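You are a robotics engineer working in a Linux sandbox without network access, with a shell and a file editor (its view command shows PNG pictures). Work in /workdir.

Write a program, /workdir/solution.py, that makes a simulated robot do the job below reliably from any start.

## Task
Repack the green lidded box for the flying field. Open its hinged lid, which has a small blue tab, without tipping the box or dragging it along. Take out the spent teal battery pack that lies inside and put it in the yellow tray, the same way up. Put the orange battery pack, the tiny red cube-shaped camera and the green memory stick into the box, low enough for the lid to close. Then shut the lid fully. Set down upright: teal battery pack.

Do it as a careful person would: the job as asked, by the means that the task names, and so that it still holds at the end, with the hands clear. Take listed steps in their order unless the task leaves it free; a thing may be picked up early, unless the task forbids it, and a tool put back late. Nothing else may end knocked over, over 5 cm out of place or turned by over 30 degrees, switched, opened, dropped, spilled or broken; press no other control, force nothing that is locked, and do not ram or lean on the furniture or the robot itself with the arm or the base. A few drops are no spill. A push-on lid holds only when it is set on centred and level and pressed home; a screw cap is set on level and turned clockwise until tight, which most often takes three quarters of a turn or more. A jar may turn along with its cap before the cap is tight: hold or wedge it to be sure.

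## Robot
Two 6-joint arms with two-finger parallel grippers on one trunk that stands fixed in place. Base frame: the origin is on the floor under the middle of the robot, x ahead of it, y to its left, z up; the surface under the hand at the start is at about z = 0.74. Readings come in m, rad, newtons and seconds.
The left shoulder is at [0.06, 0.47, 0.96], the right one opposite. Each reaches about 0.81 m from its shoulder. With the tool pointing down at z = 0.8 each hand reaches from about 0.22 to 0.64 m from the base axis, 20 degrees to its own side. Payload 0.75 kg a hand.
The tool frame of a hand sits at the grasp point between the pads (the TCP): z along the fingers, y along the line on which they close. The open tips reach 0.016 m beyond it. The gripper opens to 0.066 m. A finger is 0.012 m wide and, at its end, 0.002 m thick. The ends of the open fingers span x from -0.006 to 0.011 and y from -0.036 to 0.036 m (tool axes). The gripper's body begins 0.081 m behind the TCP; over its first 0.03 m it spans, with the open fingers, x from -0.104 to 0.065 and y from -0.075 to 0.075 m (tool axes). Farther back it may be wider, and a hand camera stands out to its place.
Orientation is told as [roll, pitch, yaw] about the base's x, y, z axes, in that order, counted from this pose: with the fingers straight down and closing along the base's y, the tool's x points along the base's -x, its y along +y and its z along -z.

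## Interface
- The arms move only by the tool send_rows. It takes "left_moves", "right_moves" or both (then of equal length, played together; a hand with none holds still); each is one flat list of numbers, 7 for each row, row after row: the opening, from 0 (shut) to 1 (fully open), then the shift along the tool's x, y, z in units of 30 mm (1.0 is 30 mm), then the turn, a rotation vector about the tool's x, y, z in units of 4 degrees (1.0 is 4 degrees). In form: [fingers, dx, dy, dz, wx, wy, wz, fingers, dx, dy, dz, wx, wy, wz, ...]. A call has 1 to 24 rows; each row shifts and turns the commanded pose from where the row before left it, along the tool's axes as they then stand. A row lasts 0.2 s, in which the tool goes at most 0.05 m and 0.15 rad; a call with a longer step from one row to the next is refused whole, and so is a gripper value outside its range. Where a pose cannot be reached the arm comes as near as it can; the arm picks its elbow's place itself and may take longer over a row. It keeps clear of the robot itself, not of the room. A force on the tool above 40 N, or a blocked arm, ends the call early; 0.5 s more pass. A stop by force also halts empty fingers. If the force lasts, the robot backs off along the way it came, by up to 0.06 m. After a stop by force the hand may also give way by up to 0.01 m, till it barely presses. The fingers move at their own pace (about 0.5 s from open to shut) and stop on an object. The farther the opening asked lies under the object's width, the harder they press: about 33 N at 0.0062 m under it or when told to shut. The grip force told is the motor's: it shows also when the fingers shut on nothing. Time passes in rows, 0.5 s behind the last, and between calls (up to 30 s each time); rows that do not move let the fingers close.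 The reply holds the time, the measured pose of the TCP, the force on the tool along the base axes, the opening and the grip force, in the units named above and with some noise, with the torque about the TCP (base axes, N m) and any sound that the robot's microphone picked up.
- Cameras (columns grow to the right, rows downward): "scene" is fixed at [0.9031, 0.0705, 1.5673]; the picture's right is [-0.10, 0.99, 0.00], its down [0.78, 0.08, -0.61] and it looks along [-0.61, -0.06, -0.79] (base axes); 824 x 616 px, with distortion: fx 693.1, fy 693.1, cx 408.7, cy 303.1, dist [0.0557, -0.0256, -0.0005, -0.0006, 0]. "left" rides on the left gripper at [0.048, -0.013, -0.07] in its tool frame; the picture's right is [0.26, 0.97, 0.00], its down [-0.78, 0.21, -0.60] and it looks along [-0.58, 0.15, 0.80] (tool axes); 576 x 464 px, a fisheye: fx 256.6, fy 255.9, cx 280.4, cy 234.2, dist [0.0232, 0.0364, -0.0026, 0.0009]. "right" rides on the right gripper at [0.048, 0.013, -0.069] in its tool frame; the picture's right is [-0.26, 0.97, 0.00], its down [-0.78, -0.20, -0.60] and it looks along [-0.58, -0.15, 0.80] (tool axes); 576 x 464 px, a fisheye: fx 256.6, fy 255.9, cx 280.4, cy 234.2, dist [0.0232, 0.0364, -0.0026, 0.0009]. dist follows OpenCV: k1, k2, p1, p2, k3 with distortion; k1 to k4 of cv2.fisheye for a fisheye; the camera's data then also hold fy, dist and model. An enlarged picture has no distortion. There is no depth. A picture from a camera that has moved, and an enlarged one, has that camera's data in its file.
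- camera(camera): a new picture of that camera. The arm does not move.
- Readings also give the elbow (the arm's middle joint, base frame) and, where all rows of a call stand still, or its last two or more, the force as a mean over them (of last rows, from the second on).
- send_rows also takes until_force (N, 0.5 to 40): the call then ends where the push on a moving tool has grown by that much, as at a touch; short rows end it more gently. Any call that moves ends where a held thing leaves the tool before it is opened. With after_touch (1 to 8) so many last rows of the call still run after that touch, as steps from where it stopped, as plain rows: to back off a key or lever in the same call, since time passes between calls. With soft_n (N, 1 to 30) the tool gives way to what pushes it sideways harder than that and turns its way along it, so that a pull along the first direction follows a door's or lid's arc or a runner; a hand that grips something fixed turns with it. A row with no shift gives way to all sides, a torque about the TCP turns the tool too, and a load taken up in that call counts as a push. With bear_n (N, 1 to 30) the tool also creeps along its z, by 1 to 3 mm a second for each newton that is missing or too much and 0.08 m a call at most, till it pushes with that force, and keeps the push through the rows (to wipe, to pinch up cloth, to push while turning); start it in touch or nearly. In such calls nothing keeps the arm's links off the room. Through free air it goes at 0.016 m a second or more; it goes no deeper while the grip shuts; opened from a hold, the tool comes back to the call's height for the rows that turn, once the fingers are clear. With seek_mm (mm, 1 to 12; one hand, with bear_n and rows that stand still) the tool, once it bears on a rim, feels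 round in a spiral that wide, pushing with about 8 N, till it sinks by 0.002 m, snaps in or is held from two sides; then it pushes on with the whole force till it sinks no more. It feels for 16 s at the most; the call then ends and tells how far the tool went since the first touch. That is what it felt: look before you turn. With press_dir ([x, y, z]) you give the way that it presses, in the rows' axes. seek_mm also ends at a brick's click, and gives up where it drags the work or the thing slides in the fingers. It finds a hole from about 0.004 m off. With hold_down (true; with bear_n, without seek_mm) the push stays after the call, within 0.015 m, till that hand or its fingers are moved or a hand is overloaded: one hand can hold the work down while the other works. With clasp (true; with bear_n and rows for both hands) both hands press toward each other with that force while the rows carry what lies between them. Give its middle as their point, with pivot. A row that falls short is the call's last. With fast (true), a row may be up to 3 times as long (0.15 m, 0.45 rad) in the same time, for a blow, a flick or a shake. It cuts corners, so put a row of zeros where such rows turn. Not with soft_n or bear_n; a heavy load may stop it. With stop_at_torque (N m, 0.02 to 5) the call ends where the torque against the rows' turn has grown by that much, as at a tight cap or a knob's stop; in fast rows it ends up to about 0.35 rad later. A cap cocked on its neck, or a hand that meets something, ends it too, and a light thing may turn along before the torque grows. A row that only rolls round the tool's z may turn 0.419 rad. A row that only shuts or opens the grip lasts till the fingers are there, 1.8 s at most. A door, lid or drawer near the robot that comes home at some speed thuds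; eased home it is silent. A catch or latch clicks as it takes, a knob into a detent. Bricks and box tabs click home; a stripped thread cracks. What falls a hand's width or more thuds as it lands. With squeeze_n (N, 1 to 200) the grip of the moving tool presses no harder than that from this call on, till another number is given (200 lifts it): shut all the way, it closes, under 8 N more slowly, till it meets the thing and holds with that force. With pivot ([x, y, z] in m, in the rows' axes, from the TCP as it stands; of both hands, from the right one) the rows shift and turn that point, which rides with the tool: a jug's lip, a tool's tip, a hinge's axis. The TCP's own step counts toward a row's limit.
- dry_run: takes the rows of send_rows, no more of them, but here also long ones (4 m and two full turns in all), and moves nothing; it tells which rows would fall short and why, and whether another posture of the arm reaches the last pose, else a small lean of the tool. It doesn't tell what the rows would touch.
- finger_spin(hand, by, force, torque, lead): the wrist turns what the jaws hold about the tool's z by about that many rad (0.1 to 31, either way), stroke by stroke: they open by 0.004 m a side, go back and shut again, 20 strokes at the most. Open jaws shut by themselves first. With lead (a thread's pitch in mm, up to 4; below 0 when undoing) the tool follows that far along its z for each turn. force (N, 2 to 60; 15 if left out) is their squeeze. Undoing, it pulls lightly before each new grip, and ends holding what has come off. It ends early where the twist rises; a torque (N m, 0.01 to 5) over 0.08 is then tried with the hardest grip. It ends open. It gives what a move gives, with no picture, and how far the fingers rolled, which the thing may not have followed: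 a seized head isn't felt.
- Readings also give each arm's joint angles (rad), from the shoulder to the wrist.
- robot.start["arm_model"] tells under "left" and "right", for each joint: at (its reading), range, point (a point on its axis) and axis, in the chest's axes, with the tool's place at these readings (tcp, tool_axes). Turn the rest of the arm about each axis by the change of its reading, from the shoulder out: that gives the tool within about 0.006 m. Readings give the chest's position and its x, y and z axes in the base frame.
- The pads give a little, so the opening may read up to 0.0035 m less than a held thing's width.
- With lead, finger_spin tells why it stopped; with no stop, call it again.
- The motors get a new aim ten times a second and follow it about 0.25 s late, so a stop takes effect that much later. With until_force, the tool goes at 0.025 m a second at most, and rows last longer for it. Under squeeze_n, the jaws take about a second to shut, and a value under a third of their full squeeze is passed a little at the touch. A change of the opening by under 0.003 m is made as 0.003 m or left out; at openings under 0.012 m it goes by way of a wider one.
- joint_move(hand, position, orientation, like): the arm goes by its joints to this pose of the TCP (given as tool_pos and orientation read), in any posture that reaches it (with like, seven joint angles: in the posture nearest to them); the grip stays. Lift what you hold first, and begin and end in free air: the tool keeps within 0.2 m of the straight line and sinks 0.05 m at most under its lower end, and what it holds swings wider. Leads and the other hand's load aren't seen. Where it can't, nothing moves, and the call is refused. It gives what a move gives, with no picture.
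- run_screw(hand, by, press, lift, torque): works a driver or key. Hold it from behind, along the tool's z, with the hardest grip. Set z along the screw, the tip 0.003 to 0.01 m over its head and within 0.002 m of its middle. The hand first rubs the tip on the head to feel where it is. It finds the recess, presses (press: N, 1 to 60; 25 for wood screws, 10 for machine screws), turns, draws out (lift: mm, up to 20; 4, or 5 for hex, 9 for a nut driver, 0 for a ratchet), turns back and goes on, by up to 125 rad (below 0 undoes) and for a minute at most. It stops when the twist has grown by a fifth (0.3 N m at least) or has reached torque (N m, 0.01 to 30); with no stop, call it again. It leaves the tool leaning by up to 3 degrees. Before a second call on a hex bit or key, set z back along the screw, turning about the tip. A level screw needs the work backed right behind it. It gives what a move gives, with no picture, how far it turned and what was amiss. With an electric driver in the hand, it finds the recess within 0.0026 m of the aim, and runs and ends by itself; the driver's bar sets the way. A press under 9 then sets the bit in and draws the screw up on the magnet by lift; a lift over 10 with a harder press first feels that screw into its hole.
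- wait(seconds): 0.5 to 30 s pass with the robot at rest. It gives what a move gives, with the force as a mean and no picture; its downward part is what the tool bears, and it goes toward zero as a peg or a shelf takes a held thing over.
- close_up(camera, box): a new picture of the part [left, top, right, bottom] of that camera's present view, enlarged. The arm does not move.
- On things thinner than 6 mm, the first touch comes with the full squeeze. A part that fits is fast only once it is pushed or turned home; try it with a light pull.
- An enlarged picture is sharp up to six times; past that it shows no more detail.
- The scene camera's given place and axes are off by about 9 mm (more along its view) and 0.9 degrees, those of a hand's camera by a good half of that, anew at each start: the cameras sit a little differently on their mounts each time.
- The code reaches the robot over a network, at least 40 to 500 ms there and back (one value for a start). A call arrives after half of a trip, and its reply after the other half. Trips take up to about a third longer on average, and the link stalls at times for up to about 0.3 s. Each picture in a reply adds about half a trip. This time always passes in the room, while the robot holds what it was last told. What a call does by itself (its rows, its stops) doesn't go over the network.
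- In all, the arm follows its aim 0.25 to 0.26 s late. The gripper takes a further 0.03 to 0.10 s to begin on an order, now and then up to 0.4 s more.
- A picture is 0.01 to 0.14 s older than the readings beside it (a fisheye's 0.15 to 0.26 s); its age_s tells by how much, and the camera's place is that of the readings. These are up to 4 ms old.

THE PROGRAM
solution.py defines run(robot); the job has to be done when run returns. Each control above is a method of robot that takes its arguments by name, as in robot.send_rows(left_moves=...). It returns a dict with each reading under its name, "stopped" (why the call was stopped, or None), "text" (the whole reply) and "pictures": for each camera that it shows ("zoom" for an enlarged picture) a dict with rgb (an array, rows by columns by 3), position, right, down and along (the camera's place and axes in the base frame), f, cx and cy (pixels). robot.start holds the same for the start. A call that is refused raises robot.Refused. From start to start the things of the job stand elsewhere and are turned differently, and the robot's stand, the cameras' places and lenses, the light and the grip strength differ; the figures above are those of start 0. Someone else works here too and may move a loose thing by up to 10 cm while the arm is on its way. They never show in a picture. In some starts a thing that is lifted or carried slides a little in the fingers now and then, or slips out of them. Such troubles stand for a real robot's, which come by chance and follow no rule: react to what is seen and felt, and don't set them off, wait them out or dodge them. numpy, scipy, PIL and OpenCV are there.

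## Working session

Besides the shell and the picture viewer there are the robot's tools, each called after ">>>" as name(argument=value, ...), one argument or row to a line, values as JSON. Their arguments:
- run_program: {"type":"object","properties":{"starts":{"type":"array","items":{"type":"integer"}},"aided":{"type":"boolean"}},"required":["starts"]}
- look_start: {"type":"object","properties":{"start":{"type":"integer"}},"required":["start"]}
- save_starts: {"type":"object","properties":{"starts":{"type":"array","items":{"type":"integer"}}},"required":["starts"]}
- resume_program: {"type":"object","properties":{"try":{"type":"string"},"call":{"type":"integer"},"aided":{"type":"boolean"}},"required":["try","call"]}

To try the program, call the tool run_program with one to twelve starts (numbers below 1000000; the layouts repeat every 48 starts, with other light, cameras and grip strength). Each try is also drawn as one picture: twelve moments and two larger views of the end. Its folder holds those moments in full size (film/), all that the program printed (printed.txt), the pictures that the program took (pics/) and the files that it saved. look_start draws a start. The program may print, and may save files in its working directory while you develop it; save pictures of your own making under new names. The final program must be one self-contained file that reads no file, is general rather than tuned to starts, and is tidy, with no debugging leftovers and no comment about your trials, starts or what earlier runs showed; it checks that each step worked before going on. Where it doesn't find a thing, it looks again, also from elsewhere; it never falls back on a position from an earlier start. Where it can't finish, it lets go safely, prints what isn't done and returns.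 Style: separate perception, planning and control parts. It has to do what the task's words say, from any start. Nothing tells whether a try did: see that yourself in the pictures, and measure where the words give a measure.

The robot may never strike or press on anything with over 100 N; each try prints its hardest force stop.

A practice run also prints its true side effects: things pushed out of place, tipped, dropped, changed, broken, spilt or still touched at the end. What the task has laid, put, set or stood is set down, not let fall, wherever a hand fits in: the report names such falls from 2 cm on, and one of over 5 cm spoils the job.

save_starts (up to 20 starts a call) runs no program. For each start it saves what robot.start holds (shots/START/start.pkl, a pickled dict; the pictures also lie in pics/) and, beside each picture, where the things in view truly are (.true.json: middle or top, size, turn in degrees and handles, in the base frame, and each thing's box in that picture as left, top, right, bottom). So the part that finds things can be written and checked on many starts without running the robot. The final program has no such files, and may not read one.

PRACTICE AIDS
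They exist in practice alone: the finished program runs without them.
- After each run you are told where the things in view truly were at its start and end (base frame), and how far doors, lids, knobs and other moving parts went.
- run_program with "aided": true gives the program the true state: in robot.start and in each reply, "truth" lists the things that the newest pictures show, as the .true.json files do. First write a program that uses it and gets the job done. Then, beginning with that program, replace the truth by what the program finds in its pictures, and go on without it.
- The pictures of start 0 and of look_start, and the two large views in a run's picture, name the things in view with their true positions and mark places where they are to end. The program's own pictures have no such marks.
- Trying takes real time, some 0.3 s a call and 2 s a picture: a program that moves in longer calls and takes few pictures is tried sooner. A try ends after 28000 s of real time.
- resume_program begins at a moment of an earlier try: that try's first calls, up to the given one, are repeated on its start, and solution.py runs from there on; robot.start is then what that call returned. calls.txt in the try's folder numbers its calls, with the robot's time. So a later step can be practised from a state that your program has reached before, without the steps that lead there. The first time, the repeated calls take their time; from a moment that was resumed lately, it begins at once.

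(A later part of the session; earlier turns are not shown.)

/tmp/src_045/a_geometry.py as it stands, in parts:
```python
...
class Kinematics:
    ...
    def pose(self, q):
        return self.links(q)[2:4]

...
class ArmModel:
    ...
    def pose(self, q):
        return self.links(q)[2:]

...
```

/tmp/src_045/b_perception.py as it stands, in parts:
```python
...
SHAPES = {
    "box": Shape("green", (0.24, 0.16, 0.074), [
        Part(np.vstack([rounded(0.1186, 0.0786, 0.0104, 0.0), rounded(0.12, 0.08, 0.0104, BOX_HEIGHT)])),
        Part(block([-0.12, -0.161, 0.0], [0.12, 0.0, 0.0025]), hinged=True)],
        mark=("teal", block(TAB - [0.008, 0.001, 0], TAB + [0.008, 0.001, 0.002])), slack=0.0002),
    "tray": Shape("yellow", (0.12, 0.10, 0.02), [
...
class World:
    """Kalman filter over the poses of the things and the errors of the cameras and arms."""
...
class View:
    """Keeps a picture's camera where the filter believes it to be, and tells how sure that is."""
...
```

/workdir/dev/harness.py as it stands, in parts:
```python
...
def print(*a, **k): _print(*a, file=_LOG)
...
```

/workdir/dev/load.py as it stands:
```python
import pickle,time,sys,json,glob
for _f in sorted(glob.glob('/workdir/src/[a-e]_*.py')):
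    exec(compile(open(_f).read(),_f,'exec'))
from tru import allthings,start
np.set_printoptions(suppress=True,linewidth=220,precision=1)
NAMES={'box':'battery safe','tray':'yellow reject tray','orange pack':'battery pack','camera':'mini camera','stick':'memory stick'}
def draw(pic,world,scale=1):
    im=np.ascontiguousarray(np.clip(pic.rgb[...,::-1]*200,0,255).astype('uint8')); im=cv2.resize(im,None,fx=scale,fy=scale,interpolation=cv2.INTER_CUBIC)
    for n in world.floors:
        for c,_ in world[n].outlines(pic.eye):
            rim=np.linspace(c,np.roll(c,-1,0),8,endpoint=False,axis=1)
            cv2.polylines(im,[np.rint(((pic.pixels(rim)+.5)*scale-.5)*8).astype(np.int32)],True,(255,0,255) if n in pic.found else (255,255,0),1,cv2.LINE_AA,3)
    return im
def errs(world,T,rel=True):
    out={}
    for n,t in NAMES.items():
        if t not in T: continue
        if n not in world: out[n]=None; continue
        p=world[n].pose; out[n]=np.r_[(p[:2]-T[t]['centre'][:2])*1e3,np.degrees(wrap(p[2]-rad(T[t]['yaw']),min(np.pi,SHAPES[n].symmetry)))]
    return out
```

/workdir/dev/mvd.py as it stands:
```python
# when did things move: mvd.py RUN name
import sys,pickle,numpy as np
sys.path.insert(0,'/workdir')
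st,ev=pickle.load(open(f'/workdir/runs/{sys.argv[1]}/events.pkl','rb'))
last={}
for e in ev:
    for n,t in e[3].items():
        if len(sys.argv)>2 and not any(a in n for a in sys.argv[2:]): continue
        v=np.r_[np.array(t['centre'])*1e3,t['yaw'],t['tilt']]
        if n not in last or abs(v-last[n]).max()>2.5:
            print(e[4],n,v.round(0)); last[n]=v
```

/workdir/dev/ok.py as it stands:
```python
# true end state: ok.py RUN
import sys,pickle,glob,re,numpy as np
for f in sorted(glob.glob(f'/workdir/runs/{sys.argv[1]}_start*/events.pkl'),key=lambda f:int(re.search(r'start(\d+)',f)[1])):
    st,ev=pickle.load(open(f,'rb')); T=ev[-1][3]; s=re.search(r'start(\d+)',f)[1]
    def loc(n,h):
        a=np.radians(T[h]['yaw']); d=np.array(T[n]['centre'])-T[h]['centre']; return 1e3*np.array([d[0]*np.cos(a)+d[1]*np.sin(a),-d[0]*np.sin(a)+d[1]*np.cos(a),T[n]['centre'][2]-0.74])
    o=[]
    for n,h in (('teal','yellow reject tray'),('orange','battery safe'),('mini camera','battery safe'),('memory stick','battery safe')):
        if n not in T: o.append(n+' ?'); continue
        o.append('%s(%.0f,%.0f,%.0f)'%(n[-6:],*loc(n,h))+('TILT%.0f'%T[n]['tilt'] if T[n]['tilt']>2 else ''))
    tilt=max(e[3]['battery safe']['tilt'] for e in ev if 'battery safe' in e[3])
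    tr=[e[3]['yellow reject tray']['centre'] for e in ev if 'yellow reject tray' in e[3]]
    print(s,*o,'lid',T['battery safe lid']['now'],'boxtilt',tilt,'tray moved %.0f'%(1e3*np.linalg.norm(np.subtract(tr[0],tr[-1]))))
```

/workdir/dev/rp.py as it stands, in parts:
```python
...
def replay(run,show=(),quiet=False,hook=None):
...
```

>>> run_program(
  starts=[51,63,48,52,70,71,75,57,91,93,74,67],
  aided=true,
)

```text
start 51: the program ran to its end; ended at 586 s after 271 calls; force stops 0; side effects: none; picture: runs/045_start51/film.png
truly, at the start (base frame, m): battery safe lid middle [0.38, -0.051, 0.813], turned to -0.0 degrees (shut 0.0, open 115.0); yellow reject tray middle [0.27, -0.253, 0.75], turned -78.0 degrees; battery pack middle [0.216, -0.082, 0.759], turned 100.0 degrees; battery safe middle [0.38, -0.05, 0.775], turned 0.0 degrees; mini camera middle [0.202, 0.103, 0.749], turned -180.0 degrees; memory stick middle [0.25, 0.068, 0.744], turned -15.0 degrees; capacitor middle [0.229, 0.282, 0.751], turned 45.0 degrees; paper cup middle [0.351, 0.345, 0.786], turned 133.0 degrees
truly, at the end (base frame, m): battery safe lid middle [0.377, -0.046, 0.813], turned to -0.0 degrees (shut 0.0, open 115.0); battery pack middle [0.269, -0.249, 0.766], turned -77.0 degrees; yellow reject tray middle [0.27, -0.253, 0.75], turned -78.0 degrees; battery pack middle [0.438, -0.026, 0.763], turned 77.0 degrees; battery safe middle [0.377, -0.045, 0.775], turned 2.0 degrees; mini camera middle [0.338, -0.088, 0.753], turned -15.0 degrees; memory stick middle [0.338, -0.037, 0.748], turned -45.0 degrees; paper cup middle [0.351, 0.345, 0.786], turned 133.0 degrees; capacitor middle [0.287, 0.403, 0.751], turned 96.0 degrees; half-built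 quadcopter middle [0.513, 0.434, 0.758], turned 63.0 degrees; capacitor middle [0.229, 0.282, 0.751], turned 45.0 degrees
truly, parts that move: battery safe lid turns from 0 (shut) to 115 (open) degrees: -0 at the start, -0 to 105.8 on the way, -0 at the end

start 63: the program ran to its end; ended at 515 s after 232 calls; force stops 0; side effects: none; picture: runs/045_start63/film.png
truly, at the start (base frame, m): battery safe lid middle [0.428, -0.051, 0.813], turned to -0.0 degrees (shut 0.0, open 115.0); yellow reject tray middle [0.347, -0.251, 0.75], turned 129.0 degrees; battery pack middle [0.24, -0.114, 0.759], turned -114.0 degrees; battery safe middle [0.428, -0.05, 0.775], turned 0.0 degrees; mini camera middle [0.359, 0.087, 0.749], turned -179.0 degrees; memory stick middle [0.266, 0.038, 0.744], turned 19.0 degrees; capacitor middle [0.279, 0.282, 0.751], turned 45.0 degrees; paper cup middle [0.401, 0.345, 0.786], turned 133.0 degrees
truly, at the end (base frame, m): battery safe lid middle [0.425, -0.046, 0.813], turned to -0.0 degrees (shut 0.0, open 115.0); battery pack middle [0.347, -0.251, 0.766], turned -51.0 degrees; yellow reject tray middle [0.348, -0.25, 0.75], turned 129.0 degrees; battery pack middle [0.486, -0.057, 0.763], turned 1.0 degrees; battery safe middle [0.425, -0.045, 0.775], turned 3.0 degrees; mini camera middle [0.387, -0.064, 0.753], turned -101.0 degrees; paper cup middle [0.401, 0.345, 0.786], turned 133.0 degrees; capacitor middle [0.279, 0.282, 0.751], turned 45.0 degrees; half-built quadcopter middle [0.563, 0.434, 0.758], turned 63.0 degrees; speed controller middle [0.444, 0.568, 0.743], turned 31.0 degrees; power lead middle [0.34, 0.612, 0.744], turned -82.0 degrees
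truly, parts that move: battery safe lid turns from 0 (shut) to 115 (open) degrees: -0 at the start, -0 to 107.3 on the way, -0 at the end

start 48: the program ran to its end; ended at 652 s after 315 calls; force stops 0; side effects: none; picture: runs/045_start48/film.png
truly, at the start (base frame, m): battery safe lid middle [0.544, -0.001, 0.813], turned to -0.0 degrees (shut 0.0, open 115.0); yellow reject tray middle [0.263, -0.174, 0.75], turned -85.0 degrees; battery pack middle [0.247, 0.045, 0.759], turned -154.0 degrees; battery safe middle [0.544, 0.0, 0.775], turned 0.0 degrees; mini camera middle [0.489, 0.128, 0.749], turned -119.0 degrees; memory stick middle [0.389, 0.197, 0.744], turned 147.0 degrees; capacitor middle [0.279, 0.332, 0.751], turned 45.0 degrees; paper cup middle [0.401, 0.395, 0.786], turned 133.0 degrees
truly, at the end (base frame, m): battery safe lid middle [0.537, 0.009, 0.813], turned to -0.0 degrees (shut 0.0, open 115.0); battery pack middle [0.263, -0.171, 0.766], turned 108.0 degrees; yellow reject tray middle [0.264, -0.173, 0.75], turned -85.0 degrees; battery pack middle [0.565, 0.01, 0.763], turned -165.0 degrees; battery safe middle [0.537, 0.01, 0.775], turned 6.0 degrees; mini camera middle [0.503, 0.042, 0.753], turned -69.0 degrees; memory stick middle [0.483, -0.013, 0.748], turned 161.0 degrees; paper cup middle [0.401, 0.395, 0.786], turned 133.0 degrees; capacitor middle [0.337, 0.453, 0.751], turned 96.0 degrees; capacitor middle [0.279, 0.332, 0.751], turned 45.0 degrees; half-built quadcopter middle [0.563, 0.484, 0.758], turned 63.0 degrees
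truly, parts that move: battery safe lid turns from 0 (shut) to 115 (open) degrees: -0 at the start, -0 to 105.8 on the way, -0 at the end

start 52: the program ran to its end; ended at 479 s after 232 calls; force stops 0; side effects: none; picture: runs/045_start52/film.png
truly, at the start (base frame, m): battery safe lid middle [0.524, -0.001, 0.813], turned to -0.0 degrees (shut 0.0, open 115.0); yellow reject tray middle [0.311, -0.219, 0.75], turned 36.0 degrees; battery pack middle [0.306, -0.013, 0.759], turned -178.0 degrees; battery safe middle [0.524, 0.0, 0.775], turned 0.0 degrees; mini camera middle [0.386, 0.117, 0.749], turned 48.0 degrees; memory stick middle [0.312, 0.17, 0.744], turned 154.0 degrees; capacitor middle [0.279, 0.332, 0.751], turned 45.0 degrees
truly, at the end (base frame, m): battery safe lid middle [0.52, 0.005, 0.813], turned to -0.0 degrees (shut 0.0, open 115.0); battery pack middle [0.313, -0.219, 0.766], turned -160.0 degrees; yellow reject tray middle [0.311, -0.219, 0.75], turned 36.0 degrees; battery pack middle [0.531, 0.022, 0.763], turned -147.0 degrees; battery safe middle [0.52, 0.006, 0.775], turned 3.0 degrees; mini camera middle [0.482, -0.039, 0.753], turned 4.0 degrees; memory stick middle [0.443, 0.002, 0.748], turned -178.0 degrees; paper cup middle [0.401, 0.395, 0.786], turned 133.0 degrees; capacitor middle [0.337, 0.453, 0.751], turned 96.0 degrees; capacitor middle [0.279, 0.332, 0.751], turned 45.0 degrees; half-built quadcopter middle [0.563, 0.484, 0.758], turned 63.0 degrees
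truly, parts that move: battery safe lid turns from 0 (shut) to 115 (open) degrees: -0 at the start, -0 to 106.4 on the way, -0 at the end

start 70: the program ran to its end; ended at 492 s after 237 calls; force stops 0; side effects: none; picture: runs/045_start70/film.png
truly, at the start (base frame, m): battery safe lid middle [0.51, 0.018, 0.813], turned to -0.0 degrees (shut 0.0, open 115.0); yellow reject tray middle [0.343, -0.25, 0.75], turned -79.0 degrees; battery pack middle [0.288, -0.003, 0.759], turned -129.0 degrees; battery safe middle [0.51, 0.019, 0.775], turned 0.0 degrees; mini camera middle [0.315, 0.279, 0.749], turned -180.0 degrees; memory stick middle [0.36, 0.106, 0.744], turned -79.0 degrees; capacitor middle [0.329, 0.232, 0.751], turned 45.0 degrees; paper cup middle [0.451, 0.295, 0.786], turned 133.0 degrees; capacitor middle [0.387, 0.353, 0.751], turned 96.0 degrees
truly, at the end (base frame, m): battery safe lid middle [0.505, 0.026, 0.813], turned to -0.0 degrees (shut 0.0, open 115.0); battery pack middle [0.345, -0.25, 0.766], turned -79.0 degrees; yellow reject tray middle [0.343, -0.251, 0.75], turned -79.0 degrees; battery pack middle [0.534, 0.012, 0.763], turned -12.0 degrees; battery safe middle [0.505, 0.027, 0.775], turned 2.0 degrees; mini camera middle [0.464, 0.025, 0.753], turned 92.0 degrees; memory stick middle [0.54, 0.013, 0.786], turned -28.0 degrees; paper cup middle [0.451, 0.295, 0.786], turned 133.0 degrees; capacitor middle [0.387, 0.353, 0.751], turned 96.0 degrees; capacitor middle [0.329, 0.232, 0.751], turned 45.0 degrees; power lead middle [0.389, 0.562, 0.744], turned -82.0 degrees; speed controller middle [0.494, 0.518, 0.743], turned 31.0 degrees; half-built quadcopter middle [0.613, 0.384, 0.758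], turned 63.0 degrees
truly, parts that move: battery safe lid turns from 0 (shut) to 115 (open) degrees: -0 at the start, -0 to 105.9 on the way, -0 at the end

start 71: the program ran to its end; ended at 581 s after 288 calls; force stops 0; side effects: none; picture: runs/045_start71/film.png
truly, at the start (base frame, m): battery safe lid middle [0.567, -0.001, 0.813], turned to -0.0 degrees (shut 0.0, open 115.0); yellow reject tray middle [0.492, -0.225, 0.75], turned -118.0 degrees; battery pack middle [0.278, -0.151, 0.759], turned 122.0 degrees; battery safe middle [0.567, 0.0, 0.775], turned 0.0 degrees; mini camera middle [0.365, 0.267, 0.749], turned 106.0 degrees; memory stick middle [0.312, 0.035, 0.744], turned -43.0 degrees; capacitor middle [0.279, 0.332, 0.751], turned 45.0 degrees; paper cup middle [0.401, 0.395, 0.786], turned 133.0 degrees
truly, at the end (base frame, m): battery safe lid middle [0.563, 0.007, 0.813], turned to -0.0 degrees (shut 0.0, open 115.0); battery pack middle [0.495, -0.224, 0.766], turned 59.0 degrees; yellow reject tray middle [0.493, -0.224, 0.75], turned -117.0 degrees; battery safe middle [0.563, 0.008, 0.775], turned 2.0 degrees; memory stick middle [0.53, 0.033, 0.748], turned -117.0 degrees; paper cup middle [0.401, 0.395, 0.786], turned 133.0 degrees; capacitor middle [0.279, 0.332, 0.751], turned 45.0 degrees; half-built quadcopter middle [0.563, 0.484, 0.758], turned 63.0 degrees; speed controller middle [0.444, 0.618, 0.743], turned 31.0 degrees; power lead middle [0.34, 0.662, 0.744], turned -82.0 degrees
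truly, parts that move: battery safe lid turns from 0 (shut) to 115 (open) degrees: -0 at the start, -0 to 104.9 on the way, -0 at the end

start 75: the program ran to its end; ended at 540 s after 238 calls; force stops 0; side effects: none; picture: runs/045_start75/film.png
truly, at the start (base frame, m): battery safe lid middle [0.547, -0.001, 0.813], turned to -0.0 degrees (shut 0.0, open 115.0); yellow reject tray middle [0.459, -0.235, 0.75], turned 3.0 degrees; battery pack middle [0.366, 0.046, 0.759], turned -95.0 degrees; battery safe middle [0.547, 0.0, 0.775], turned 0.0 degrees; mini camera middle [0.232, 0.226, 0.749], turned 170.0 degrees; memory stick middle [0.271, 0.078, 0.744], turned -170.0 degrees; capacitor middle [0.279, 0.332, 0.751], turned 45.0 degrees; paper cup middle [0.401, 0.395, 0.786], turned 133.0 degrees
truly, at the end (base frame, m): battery safe lid middle [0.546, 0.005, 0.813], turned to -0.0 degrees (shut 0.0, open 115.0); battery pack middle [0.461, -0.235, 0.766], turned -14.0 degrees; yellow reject tray middle [0.461, -0.234, 0.75], turned 3.0 degrees; battery pack middle [0.559, 0.025, 0.763], turned -147.0 degrees; battery safe middle [0.546, 0.006, 0.775], turned 3.0 degrees; mini camera middle [0.516, -0.033, 0.753], turned -89.0 degrees; paper cup middle [0.401, 0.395, 0.786], turned 133.0 degrees; capacitor middle [0.279, 0.332, 0.751], turned 45.0 degrees; half-built quadcopter middle [0.563, 0.484, 0.758], turned 63.0 degrees
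truly, parts that move: battery safe lid turns from 0 (shut) to 115 (open) degrees: -0 at the start, -0 to 104.1 on the way, -0 at the end

start 57: the program ran to its end; ended at 534 s after 245 calls; force stops 0; side effects: none; picture: runs/045_start57/film.png
truly, at the start (base frame, m): battery safe lid middle [0.46, 0.08, 0.813], turned to -0.0 degrees (shut 0.0, open 115.0); yellow reject tray middle [0.32, -0.148, 0.75], turned 86.0 degrees; battery pack middle [0.303, 0.034, 0.759], turned 87.0 degrees; battery safe middle [0.46, 0.081, 0.775], turned 0.0 degrees; mini camera middle [0.306, 0.213, 0.749], turned -132.0 degrees; memory stick middle [0.263, 0.259, 0.744], turned -85.0 degrees; paper cup middle [0.401, 0.395, 0.786], turned 133.0 degrees; capacitor middle [0.279, 0.332, 0.751], turned 45.0 degrees; capacitor middle [0.337, 0.453, 0.751], turned 96.0 degrees; half-built quadcopter middle [0.563, 0.484, 0.758], turned 63.0 degrees; wire reel middle [0.668, 0.26, 0.753], turned -49.0 degrees
truly, at the end (base frame, m): battery safe lid middle [0.456, 0.082, 0.813], turned to -0.0 degrees (shut 0.0, open 115.0); battery pack middle [0.32, -0.144, 0.766], turned -64.0 degrees; yellow reject tray middle [0.32, -0.148, 0.75], turned 87.0 degrees; battery pack middle [0.519, 0.089, 0.763], turned 138.0 degrees; battery safe middle [0.456, 0.083, 0.775], turned 4.0 degrees; mini camera middle [0.452, 0.117, 0.753], turned -11.0 degrees; memory stick middle [0.408, 0.086, 0.748], turned 110.0 degrees; paper cup middle [0.401, 0.395, 0.786], turned 133.0 degrees; capacitor middle [0.279, 0.332, 0.751], turned 45.0 degrees; half-built quadcopter middle [0.563, 0.484, 0.758], turned 63.0 degrees
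truly, parts that move: battery safe lid turns from 0 (shut) to 115 (open) degrees: -0 at the start, -0 to 104.2 on the way, -0 at the end

start 91: the program ran to its end; ended at 515 s after 239 calls; force stops 0; side effects: none; picture: runs/045_start91/film.png
truly, at the start (base frame, m): battery safe lid middle [0.421, -0.101, 0.813], turned to -0.0 degrees (shut 0.0, open 115.0); yellow reject tray middle [0.272, -0.294, 0.75], turned -53.0 degrees; battery pack middle [0.237, -0.125, 0.759], turned 127.0 degrees; battery safe middle [0.421, -0.1, 0.775], turned 0.0 degrees; mini camera middle [0.324, 0.08, 0.749], turned 120.0 degrees; memory stick middle [0.241, -0.012, 0.744], turned 106.0 degrees; speed controller middle [0.444, 0.518, 0.743], turned 31.0 degrees; paper cup middle [0.401, 0.295, 0.786], turned 133.0 degrees; capacitor middle [0.337, 0.353, 0.751], turned 96.0 degrees; power lead middle [0.339, 0.562, 0.744], turned -82.0 degrees; half-built quadcopter middle [0.563, 0.384, 0.758], turned 63.0 degrees; power lead middle [0.584, 0.6, 0.744], turned -26.0 degrees; capacitor middle [0.279, 0.232, 0.751], turned 45.0 degrees
truly, at the end (base frame, m): battery safe lid middle [0.423, -0.092, 0.813], turned to -0.0 degrees (shut 0.0, open 115.0); battery pack middle [0.254, -0.297, 0.766], turned -76.0 degrees; yellow reject tray middle [0.272, -0.294, 0.75], turned -54.0 degrees; battery pack middle [0.486, -0.105, 0.763], turned 77.0 degrees; battery safe middle [0.423, -0.091, 0.775], turned 2.0 degrees; memory stick middle [0.363, -0.068, 0.748], turned 92.0 degrees; paper cup middle [0.401, 0.295, 0.786], turned 133.0 degrees; capacitor middle [0.337, 0.353, 0.751], turned 96.0 degrees; speed controller middle [0.444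, 0.518, 0.743], turned 31.0 degrees; capacitor middle [0.279, 0.232, 0.751], turned 45.0 degrees; half-built quadcopter middle [0.563, 0.384, 0.758], turned 63.0 degrees; power lead middle [0.339, 0.562, 0.744], turned -82.0 degrees; power lead middle [0.584, 0.6, 0.744], turned -26.0 degrees
truly, parts that move: battery safe lid turns from 0 (shut) to 115 (open) degrees: -0 at the start, -0 to 107.1 on the way, -0 at the end

start 93: the program ran to its end; ended at 528 s after 254 calls; force stops 0; side effects: none; picture: runs/045_start93/film.png
truly, at the start (base frame, m): battery safe lid middle [0.46, -0.041, 0.813], turned to -0.0 degrees (shut 0.0, open 115.0); yellow reject tray middle [0.419, -0.26, 0.75], turned 108.0 degrees; battery pack middle [0.247, -0.041, 0.759], turned 16.0 degrees; battery safe middle [0.46, -0.04, 0.775], turned 0.0 degrees; mini camera middle [0.381, 0.082, 0.749], turned 66.0 degrees; memory stick middle [0.245, 0.02, 0.744], turned 39.0 degrees; capacitor middle [0.279, 0.232, 0.751], turned 45.0 degrees; paper cup middle [0.401, 0.295, 0.786], turned 133.0 degrees; capacitor middle [0.337, 0.353, 0.751], turned 96.0 degrees
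truly, at the end (base frame, m): battery safe lid middle [0.456, -0.034, 0.813], turned to -0.0 degrees (shut 0.0, open 115.0); battery pack middle [0.419, -0.259, 0.766], turned -72.0 degrees; yellow reject tray middle [0.422, -0.259, 0.75], turned 108.0 degrees; battery pack middle [0.516, -0.014, 0.763], turned -102.0 degrees; battery safe middle [0.456, -0.034, 0.775], turned 3.0 degrees; mini camera middle [0.447, -0.01, 0.753], turned -103.0 degrees; memory stick middle [0.389, -0.052, 0.748], turned 3.0 degrees; paper cup middle [0.401, 0.295, 0.786], turned 133.0 degrees; speed controller middle [0.444, 0.518, 0.743], turned 31.0 degrees; capacitor middle [0.279, 0.232, 0.751], turned 45.0 degrees; power lead middle [0.339, 0.562, 0.744], turned -82.0 degrees; half-built quadcopter middle [0.563, 0.384, 0.758], turned 63.0 degrees
truly, parts that move: battery safe lid turns from 0 (shut) to 115 (open) degrees: -0 at the start, -0 to 106.3 on the way, -0 at the end

start 74: the program ran to its end; ended at 534 s after 273 calls; force stops 0; side effects: none; picture: runs/045_start74/film.png
truly, at the start (base frame, m): battery safe lid middle [0.523, -0.051, 0.813], turned to -0.0 degrees (shut 0.0, open 115.0); yellow reject tray middle [0.421, -0.253, 0.75], turned 67.0 degrees; battery pack middle [0.272, -0.052, 0.759], turned -161.0 degrees; battery safe middle [0.523, -0.05, 0.775], turned 0.0 degrees; mini camera middle [0.24, 0.212, 0.749], turned -112.0 degrees; memory stick middle [0.452, 0.074, 0.744], turned 116.0 degrees; capacitor middle [0.279, 0.282, 0.751], turned 45.0 degrees; paper cup middle [0.401, 0.345, 0.786], turned 133.0 degrees
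truly, at the end (base frame, m): battery safe lid middle [0.521, -0.046, 0.813], turned to -0.0 degrees (shut 0.0, open 115.0); battery pack middle [0.424, -0.248, 0.766], turned -114.0 degrees; yellow reject tray middle [0.422, -0.253, 0.75], turned 67.0 degrees; battery pack middle [0.576, -0.03, 0.763], turned 38.0 degrees; battery safe middle [0.521, -0.045, 0.775], turned 3.0 degrees; mini camera middle [0.503, -0.014, 0.753], turned -42.0 degrees; memory stick middle [0.462, -0.047, 0.748], turned 93.0 degrees; paper cup middle [0.401, 0.345, 0.786], turned 133.0 degrees; capacitor middle [0.279, 0.282, 0.751], turned 45.0 degrees; half-built quadcopter middle [0.563, 0.434, 0.758], turned 63.0 degrees
truly, parts that move: battery safe lid turns from 0 (shut) to 115 (open) degrees: -0 at the start, -0 to 105.3 on the way, -0 at the end

start 67: the program ran to its end; ended at 418 s after 232 calls; force stops 0; side effects: none; picture: runs/045_start67/film.png
truly, at the start (base frame, m): battery safe lid middle [0.503, -0.051, 0.813], turned to -0.0 degrees (shut 0.0, open 115.0); yellow reject tray middle [0.356, -0.295, 0.75], turned 176.0 degrees; battery pack middle [0.268, -0.179, 0.759], turned 2.0 degrees; battery safe middle [0.503, -0.05, 0.775], turned 0.0 degrees; mini camera middle [0.286, 0.06, 0.749], turned 10.0 degrees; memory stick middle [0.351, 0.022, 0.744], turned 96.0 degrees; capacitor middle [0.279, 0.282, 0.751], turned 45.0 degrees; paper cup middle [0.401, 0.345, 0.786], turned 133.0 degrees
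truly, at the end (base frame, m): battery safe lid middle [0.5, -0.042, 0.813], turned to -0.0 degrees (shut 0.0, open 115.0); battery pack middle [0.368, -0.305, 0.766], turned -99.0 degrees; yellow reject tray middle [0.356, -0.295, 0.75], turned 176.0 degrees; battery pack middle [0.563, -0.023, 0.763], turned -148.0 degrees; battery safe middle [0.5, -0.041, 0.775], turned 1.0 degrees; mini camera middle [0.497, -0.012, 0.753], turned -35.0 degrees; memory stick middle [0.454, -0.057, 0.748], turned 94.0 degrees; paper cup middle [0.401, 0.345, 0.786], turned 133.0 degrees; capacitor middle [0.279, 0.282, 0.751], turned 45.0 degrees; half-built quadcopter middle [0.563, 0.434, 0.758], turned 63.0 degrees
truly, parts that move: battery safe lid turns from 0 (shut) to 115 (open) degrees: -0 at the start, -0 to 107.4 on the way, -0 at the end
```

```bash
cd /workdir && python dev/fs.py 045; python dev/ok.py 045; cat dev/lg.sh
```

```text
48 ora:L0.0/12.6S {33 stopped in row 10 (left hand): the held thing left the tool;} <33 the left arm was stopped> ora:L0.0/12.3S cam:L0.6/10.4S catch lid58:R3.2 lid105:R3.2 tea:R4.8/5.3 ora:R2.1/12.0 cam:R1.1/8.4 sti:L1.0/11.5 lid58:L0.8 lid0:L2.8 {304 click} OK calls 315 real 1380 sim 651.7 box [-7. 10.  0.] y6 t0 lid -0.0
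51 sti:L3.8/16.9S catch lid58:R3.4 lid105:R1.5 tea:R0.1/0.2 ora:R3.0/6.2 cam:L6.5/11.2 sti:L1.7/7.2 lid58:L0.9 lid0:L1.5 {261 click} OK calls 271 real 1324 sim 585.8 box [-3.  5.  0.] y2 t0 lid -0.0
52 catch lid58:R2.3 lid105:R2.5 tea:R5.4/6.0 ora:R0.7/9.6 cam:L2.5/11.7 sti:L0.0/10.9 <178 the stick does not lie as planned> sti:L1.2/11.2 lid58:L0.6 lid0:L2.3 {221 click} OK calls 232 real 1040 sim 478.9 box [-4.  5.  0.] y3 t0 lid -0.0
57 catch lid58:R2.6 lid105:R4.1 tea:L2.4/5.1 ora:L10.9/12.5 cam:L2.1/4.4 sti:L0.7/1.2 lid58:L0.5 lid0:L1.0 {234 click} OK calls 245 real 1118 sim 533.4 box [-4.  3.  0.] y4 t0 lid -0.0
63 catch lid58:R2.4 lid105:R1.2 tea:R0.2/0.3 ora:R0.3/6.3 cam:L0.6/9.0 sti:R7.1/7.6 lid58:L0.8 lid0:L1.9 {223 click} OK calls 232 real 1085 sim 514.0 box [-3.  7.  0.] y3 t0 lid -0.0
67 catch lid58:R2.1 lid105:R1.4 tea:R1.4/1.5 ora:R1.0/5.1 cam:R0.6/3.6 sti:R9.5/10.1 lid58:L1.3 lid0:L3.1 {223 click} OK calls 232 real 917 sim 417.8 box [-3.  9.  0.] y1 t0 lid -0.0
70 catch lid58:R2.2 lid105:R3.2 tea:R6.3/6.5 ora:L0.8/10.0 cam:L0.1/7.0 sti:L3.3/13.0 lid58:L0.5 lid0:L1.8 {226 click} OK calls 237 real 1042 sim 491.5 box [-5.  6.  0.] y2 t0 lid -0.0
71 cam:L0.0/13.3S catch lid58:R5.9 lid105:R3.2 tea:R7.2/7.8 ora:R55.4/66.3 cam:R2.5/12.8 sti:L0.0/12.2S sti:R0.7/12.0 lid58:L0.7 lid0:L3.1 {277 click} OK calls 288 real 1266 sim 581.0 box [-4.  8.  0.] y2 t0 lid -0.0
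74 sti:L0.8/9.4S catch lid58:R2.3 lid105:R1.9 tea:R1.7/2.0 ora:R1.6/8.0 cam:L0.3/5.6S <165 the camera does not lie as planned> cam:L0.1/6.0S cam:R0.2/4.9 sti:R0.5/1.5 lid58:L0.8 lid0:R4.6 {264 click} OK calls 273 real 1130 sim 534.0 box [-2.  5.  0.] y3 t0 lid -0.0
75 catch lid58:R4.4 lid105:R3.1 tea:R5.2/5.4 ora:R2.7/11.6 cam:L1.5/13.3 sti:R3.1/12.9 lid58:L0.8 lid0:L2.7 {227 click} OK calls 238 real 1123 sim 539.3 box [-1.  6.  0.] y3 t0 lid -0.0
91 catch lid58:R2.1 lid105:R1.0 tea:R0.0/0.1 ora:R1.9/5.1 cam:R7.1/9.4 sti:R5.5/5.5 lid58:L1.1 lid0:R2.3 {230 click} OK calls 239 real 1097 sim 514.5 box [2. 8. 0.] y2 t0 lid -0.0
93 cam:L1.3/9.6S catch lid58:R2.9 lid105:R1.3 tea:R0.5/0.5 ora:R1.1/6.0 cam:R2.9/5.9 sti:R1.3/1.5 lid58:L0.6 lid0:L2.0 {245 click} OK calls 254 real 1123 sim 527.6 box [-4.  6.  0.] y3 t0 lid -0.0
48 teal(-2,-1,26) orange(28,-3,23) camera(-30,35,13)  stick(-56,-17,8) lid -0.0 boxtilt 1 tray moved 1
51 teal(-4,-0,26) orange(62,17,23) camera(-40,-42,13)  stick(-39,9,8) lid -0.0 boxtilt 1 tray moved 0
52 teal(2,-1,26) orange(12,15,23) camera(-40,-43,13)  stick(-77,0,8) lid -0.0 boxtilt 1 tray moved 0
57 teal(4,0,26) orange(63,2,23) camera(-2,34,13)  stick(-48,6,8) lid -0.0 boxtilt 1 tray moved 0
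63 teal(-0,1,26) orange(60,-15,23) camera(-39,-17,13)  stick(-66,18,8) lid -0.0 boxtilt 1 tray moved 1
67 teal(-13,9,26) orange(63,17,23) camera(-2,29,13)  stick(-46,-15,8) lid -0.0 boxtilt 1 tray moved 0
70 teal(-1,2,26) orange(28,-16,23) camera(-41,-1,13)  stick(34,-15,46) lid -0.0 boxtilt 1 tray moved 1
71 teal(-1,2,26) orange(36,-1,23) camera(-44,-15,13)  stick(-32,26,8) lid -0.0 boxtilt 1 tray moved 1
74 teal(5,0,26) orange(56,12,23) camera(-16,32,13)  stick(-59,1,8) lid -0.0 boxtilt 1 tray moved 1
75 teal(-0,-1,26) orange(14,18,23) camera(-32,-37,13)  stick(-88,-24,8) lid -0.0 boxtilt 1 tray moved 2
91 teal(-8,-16,26) orange(62,-16,23) camera(1,-38,13)  stick(-59,25,8) lid -0.0 boxtilt 1 tray moved 0
93 teal(1,3,26) orange(61,17,23) camera(-8,24,13)  stick(-68,-14,8) lid -0.0 boxtilt 1 tray moved 3
#!/bin/bash
# lg.sh RUN_startS from to
grep -v "catch\|below\|clamp\|Setback:" /workdir/runs/$1/log.txt | sed 's/| box.*//' | awk -F'[][]' -v a=$2 -v b=$3 '$2>=a && $2<=b' | cut -c1-${4:-130}
```

```bash
cd /workdir && for r in 91 67; do grep -A16 "pick teal" runs/045_start$r/log.txt | sed 's/| box.*//' | cut -c1-150; python dev/mvd.py 045_start$r teal; done; grep -A8 "pick orange" runs/045_start71/log.txt | cut -c1-150; cd dev; python cm.py 045_start71:14,60,150
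```

```text
[97] pick teal pack right [180.   0.   0.   0.   0.   0.] 0.0 0.1 False 
[101] see right  box(-0,-3,-1)lid108.3/106.9 ora(0,-1,-1) tea(0,-3,-1)
[105] see right  box(-0,-4,-1)lid108.3/106.9 tea(0,-4,-2)
[106] down [0.7 0.3 0.1] 
[107] shut 34.7 [ 0.6 -0.  -0.6] 
[108] placing [(np.float64(0.1), np.float64(0.742))] 
[112] see right  ora(-0,-1,-4) sti(3,-6,-0)
[112] placing [(np.float64(0.1), np.float64(0.742))] 
[116] touch [3.5 1.1 1.6] 34.9 
[117] touch [3.7 0.9 3.7] 34.7 
[118] touch [4.  1.1 6.3] 34.7 
[123] see right  box(0,-5,-1)lid108.3/106.9 ora(0,-2,-2) tea(-4,-3,-1) sti(2,-8,-0)
[123] pick orange pack right [180.  10.   0.   0.   0.   1.] 1.9 5.1 False 
[126] see right  box(1,-5,-1)lid108.3/106.9 ora(-2,-2,-2) sti(3,-8,0)
[132] see right  ora(-2,-2,-1)
[133] down [-0.5 -1.2 -1.4] 
[134] shut 34.4 [-0.9 -1.  -2. ] 
76 teal [418. -97. 766.   2.   0.]
82 teal [418. -94. 766.   2.   0.]
112 teal [ 249. -297.  825.  -76.    0.]
120 teal [ 254. -297.  766.  -76.    0.]
[89] pick teal pack right [  0. -30.   0.  12.   0.   0.] 1.4 1.5 False 
[92] see right  box(3,5,0)lid107.7/107.2 tea(3,5,0)
[96] see right  box(3,4,0)lid107.7/107.2 tea(3,5,-0)
[97] down [ 0.3 -0.2  1.3] 
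[98] shut 35.9 [1.5 0.  0.9] 
[99] placing [(np.float64(0.2), np.float64(0.742))] 
[103] see right  tra(12,-12,90)
[103] placing [(np.float64(0.2), np.float64(0.742))] 
[108] touch [1.5 0.1 1.2] 35.7 
[109] touch [ 1.9 -0.3  3.7] 35.4 
[110] touch [ 2.9 -0.2  6.3] 35.4 
[115] see right  tra(3,-2,-0) tea(3,-1,-0)
[115] pick orange pack right [180.  40.   0.   0.   0.   0.] 1.0 5.1 False 
[119] see right  tra(1,1,-0) ora(1,-0,-0) cam(3,1,2)
[126] see right  tra(1,1,-1) ora(-0,-0,-1)
[127] down [ 0.  -0.4  0. ] 
[128] shut 34.5 [-0.5 -0.5 -0.5] 
72 teal [499. -48. 766.   2.   0.]
77 teal [499. -45. 766.   3.   0.]
98 teal [500. -44. 766.   9.   0.]
103 teal [ 367. -282.  824. -100.    2.]
112 teal [ 368. -305.  766.  -99.    0.]
[137] pick orange pack right [  0. -40.   6.  24.  -0.   0.] 55.4 66.3 False | box [-3.  6.  0.] y3 t0 lid 104.8
[141] see right  ora(4,3,1) sti(-0,4,0)
[146] see right  ora(3,3,-3)
[147] down [ 0.1  0.3 -0.4] | box [-3.  6.  0.] y3 t0 lid 104.8
[148] shut 35.6 [-0.1  0.7 -0.9] | box [-3.  6.  0.] y3 t0 lid 104.8
[149] placing [(np.float64(10.9), np.float64(0.744))] | box [-3.  6.  0.] y3 t0 lid 104.8
[154] see right  box(4,1,-0)lid104.3/104.8
[154] placing [(np.float64(10.9), np.float64(0.744))] | box [-3.  6.  0.] y3 t0 lid 104.8
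[160] touch [ 0.7  0.  -0.1] 35.6 | box [-3.  6.  0.] y3 t0 lid 104.8
```

View /workdir/v/a.png

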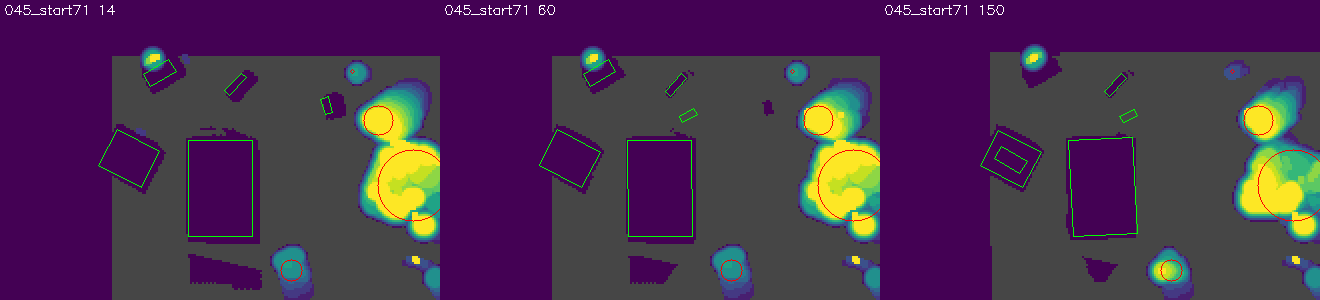

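```bash
cd /workdir && export OMP_NUM_THREADS=1; grep "tra(" runs/045_start91/log.txt | cut -c1-140 | head -20; grep "tra(" runs/045_start67/log.txt | cut -c1-140 | head -12; cd dev; python rp.py 045_start91/ 5 9 96 112 123; cp ../v/a.png ../v/b.png; python rp.py 045_start67/ 103; python - <<'E'
import cv2,numpy as np
a,b=cv2.imread('/workdir/v/a.png'),cv2.imread('/workdir/v/b.png')
b[-464:,-a.shape[1]:]=a; cv2.imwrite('/workdir/v/a.png',b)
E
```

```text
[0] see scene  box(-14,2,-0)lid-0.0/-0.0 tra(-15,3,-1) ora(-14,4,-0) sti(-12,-0,-1) cam(-13,4,-0)
[0] see right  box(-17,-1,-0)lid-0.0/-0.0 tra(-20,-2,-1) ora(-17,-1,-1) sti(-16,-5,-1) cam(-16,-0,0)
[18] see right  box(-1,-1,-1)lid-0.0/-0.0 tra(-6,-2,-1) ora(-5,-2,-2)
[22] see right  box(-3,-2,-1)lid0.0/-0.0 seam tra(-5,-1,-1) ora(-3,-1,-2)
[26] see right  box(-3,-2,-1)lid0.0/-0.0 seam tra(-6,-3,-2) ora(-1,-1,-2)
[76] see right  box(-0,-6,-2)lid2.6/2.6 seam tra(-4,-4,-2) ora(-0,-2,-2)
[89] see scene  box(-0,-3,-1)lid59.2/57.8 tra(-3,-4,-1) sti(3,-7,-1) cam(2,-2,-2)
[97] see scene  box(0,-3,-1)lid108.3/106.9 tra(-26,-9,-24) ora(-0,-2,-1) tea(1,-2,-2) cam(2,-2,-1)
[183] see right  tra(-3,-2,1) sti(2,-7,-1)
[190] see right  tra(-3,-2,0) sti(2,-7,-1)
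[197] see right  box(1,-5,-1)lid108.1/107.0 tra(-3,-2,-0) ora(1,-6,-1)
[208] see right  box(-4,-6,-1)lid108.1/107.1 tra(-6,-4,-0) ora(-1,-6,-1) sti(-4,-9,-1)
[211] see scene  box(-1,-4,-1)lid108.2/107.1 tra(-3,-3,-0) ora(1,-5,-1) tea(-6,-4,-1) sti(-4,-9,-1) cam(1,-3,-0)
[220] see scene  box(-1,-4,-1)lid57.2/56.7 tra(-3,-3,-0) ora(12,-8,-14) tea(-7,-4,-1)
[237] see right  box(2,-5,-0)lid0.0/-0.0 seam tra(-3,-3,-1) tea(-7,-4,1)
[239] see scene  box(-0,-4,-1)lid0.0/-0.0 tra(-3,-3,-1) tea(-6,-4,0)
[0] see scene  box(3,-6,-0)lid-0.0/-0.0 tra(5,-4,-1) ora(3,-5,-1) sti(6,-11,0) cam(5,-6,0)
[0] see left  box(4,-10,-0)lid-0.0/-0.0 tra(2,-11,-1) ora(3,-9,-1) sti(7,-15,-0) cam(7,-9,-1)
[0] see right  box(2,-8,1)lid-0.0/-0.0 tra(1,-11,-0) ora(1,-10,-0) sti(3,-15,0) cam(2,-10,-1)
[17] see right  box(0,-1,-0)lid0.0/-0.0 tra(1,-4,-0) ora(-0,-4,-1)
[21] see right  box(1,1,-0)lid0.0/-0.0 seam tra(2,-1,-0) cam(1,0,3)
[72] see right  box(2,-1,-0)lid2.6/2.6 seam tra(2,0,-1) ora(2,-1,-2) cam(2,-0,5)
[79] see scene  box(2,2,0)lid59.0/57.5 tra(2,0,-0)
[89] see scene  box(3,3,-0)lid107.8/107.2 tra(12,-10,89) ora(1,-1,-1) tea(2,5,0) sti(3,-5,0) cam(2,0,2)
[103] see right  tra(12,-12,90)
[115] see right  tra(3,-2,-0) tea(3,-1,-0)
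[119] see right  tra(1,1,-0) ora(1,-0,-0) cam(3,1,2)
[126] see right  tra(1,1,-1) ora(-0,-0,-1)
045_start91/ 97 scene  box(0,-3,-1)lid108.3/106.9 tra(-26,-6,-24) ora(-0,1,-1) tea(1,1,-2) cam(2,1,-1)
045_start91/ 112 right  ora(0,3,-4) sti(4,-1,-0)
045_start91/ 123 right  box(0,-5,-1)lid108.3/106.9 ora(0,3,-2) tea(-4,2,-1) sti(2,-3,-0)
045_start67/ 89 scene  box(3,3,-0)lid107.8/107.2 tra(9,-13,89) ora(-2,-3,-1) tea(-1,3,0) sti(0,-8,0) cam(-1,-2,2)
045_start67/ 103 right  tra(9,-16,90)
```

View /workdir/v/a.png

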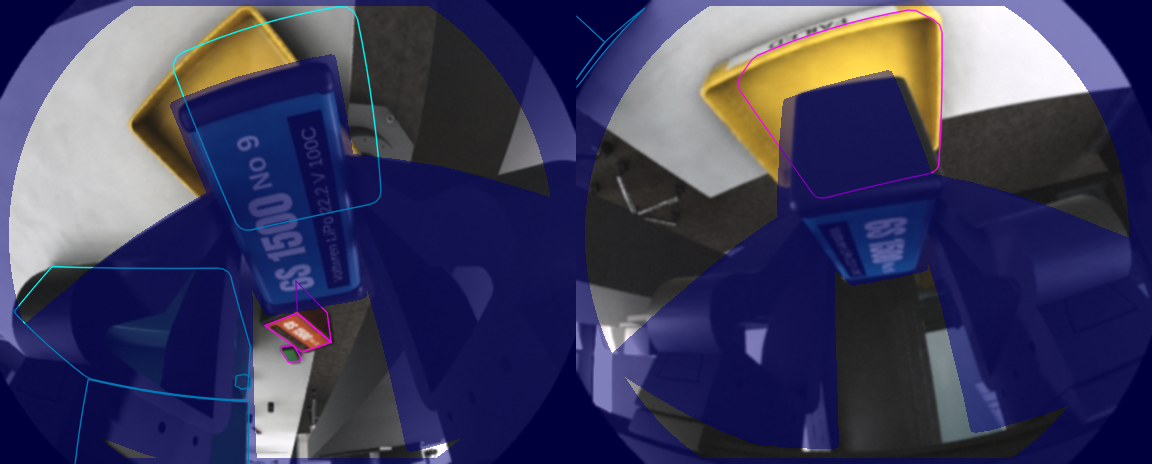

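```bash
cd /workdir/dev && export OMP_NUM_THREADS=1; cat > t.py <<'E'
from rp import *
import io,contextlib
ims=[]
for arg in sys.argv[1:]:
    run,call,name=arg.split(':'); call=int(call)
    oj=View.judge; ot=World.take_in; cur=[0]
    def judge(s,fit,patch,free):
        oj(s,fit,patch,free)
        if cur[0]==call and fit.placed.shape is SHAPES[name]: print('   fit',fit.placed.pose[:2]*1e3,np.degrees(fit.placed.pose[2]).round(),'score %.2f agree %.2f filled %.2f whole %.2f strain %.1f'%(fit.score,fit.agreement,fit.filled,fit.whole,fit.strain),'sd',np.sqrt(np.diag(fit.spread)[6:9])*1e3)
    def take(s,n,fit,view,anew=False):
        r=ot(s,n,fit,view,anew)
        if cur[0]==call and n==name: print('   take',fit.placed.pose[:2]*1e3,anew,r)
        return r
    View.judge=judge; World.take_in=take
    def hook(w,n,a,k,c):
        cur[0]=c
        if c==call and name in w: print('   known',w[name].pose[:2]*1e3,np.degrees(w[name].pose[2]).round())
    replay(run+'/',[call],quiet=True,hook=hook); View.judge=oj; World.take_in=ot
    ims.append(cv2.imread('/workdir/v/a.png'))
cv2.imwrite('/workdir/v/a.png',np.hstack(ims))
E
cp t.py fd.py; python fd.py 045_start91:97:tray 045_start67:89:tray
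```

```text
   known [ 269.1 -297.7] 126.0
   fit [ 245.9 -303.1] 103.0 score 0.97 agree 1.00 filled 0.71 whole 1.00 strain 0.0 sd [  7.5  29.2 133. ]
   take [ 245.9 -303.1] False False
   take [ 245.9 -303.1] True True
045_start91/ 97 scene  box(0,-3,-1)lid108.3/106.9 tra(-26,-6,-24) ora(-0,1,-1) tea(1,1,-2) cam(2,1,-1)
   known [ 357.7 -294.6] -4.0
   fit [ 357.4 -308.1] -4.0 score 0.61 agree 0.67 filled 0.57 whole 1.00 strain 0.0 sd [ 2.9  2.8 23.9]
   fit [ 357.5 -308. ] -4.0 score 0.61 agree 0.67 filled 0.57 whole 1.00 strain 0.0 sd [ 2.9  2.8 23.9]
   fit [ 367.5 -305.8] 85.0 score 0.72 agree 0.75 filled 0.61 whole 1.00 strain 0.0 sd [ 2.8  2.8 16.8]
   fit [ 366.7 -318.6] 86.0 score 0.61 agree 0.67 filled 0.58 whole 1.00 strain 0.0 sd [ 2.9  2.8 23.9]
   fit [ 367.  -318.5] 86.0 score 0.63 agree 0.69 filled 0.58 whole 1.00 strain 0.0 sd [ 3.   2.8 28. ]
   take [ 367.5 -305.8] False False
   take [ 367.  -318.5] False False
   take [ 366.7 -318.6] False False
   take [ 357.4 -308.1] False False
   take [ 367.5 -305.8] True True
045_start67/ 89 scene  box(3,3,-0)lid107.8/107.2 tra(9,-13,89) ora(-2,-3,-1) tea(-1,3,0) sti(0,-8,0) cam(-1,-2,2)
```

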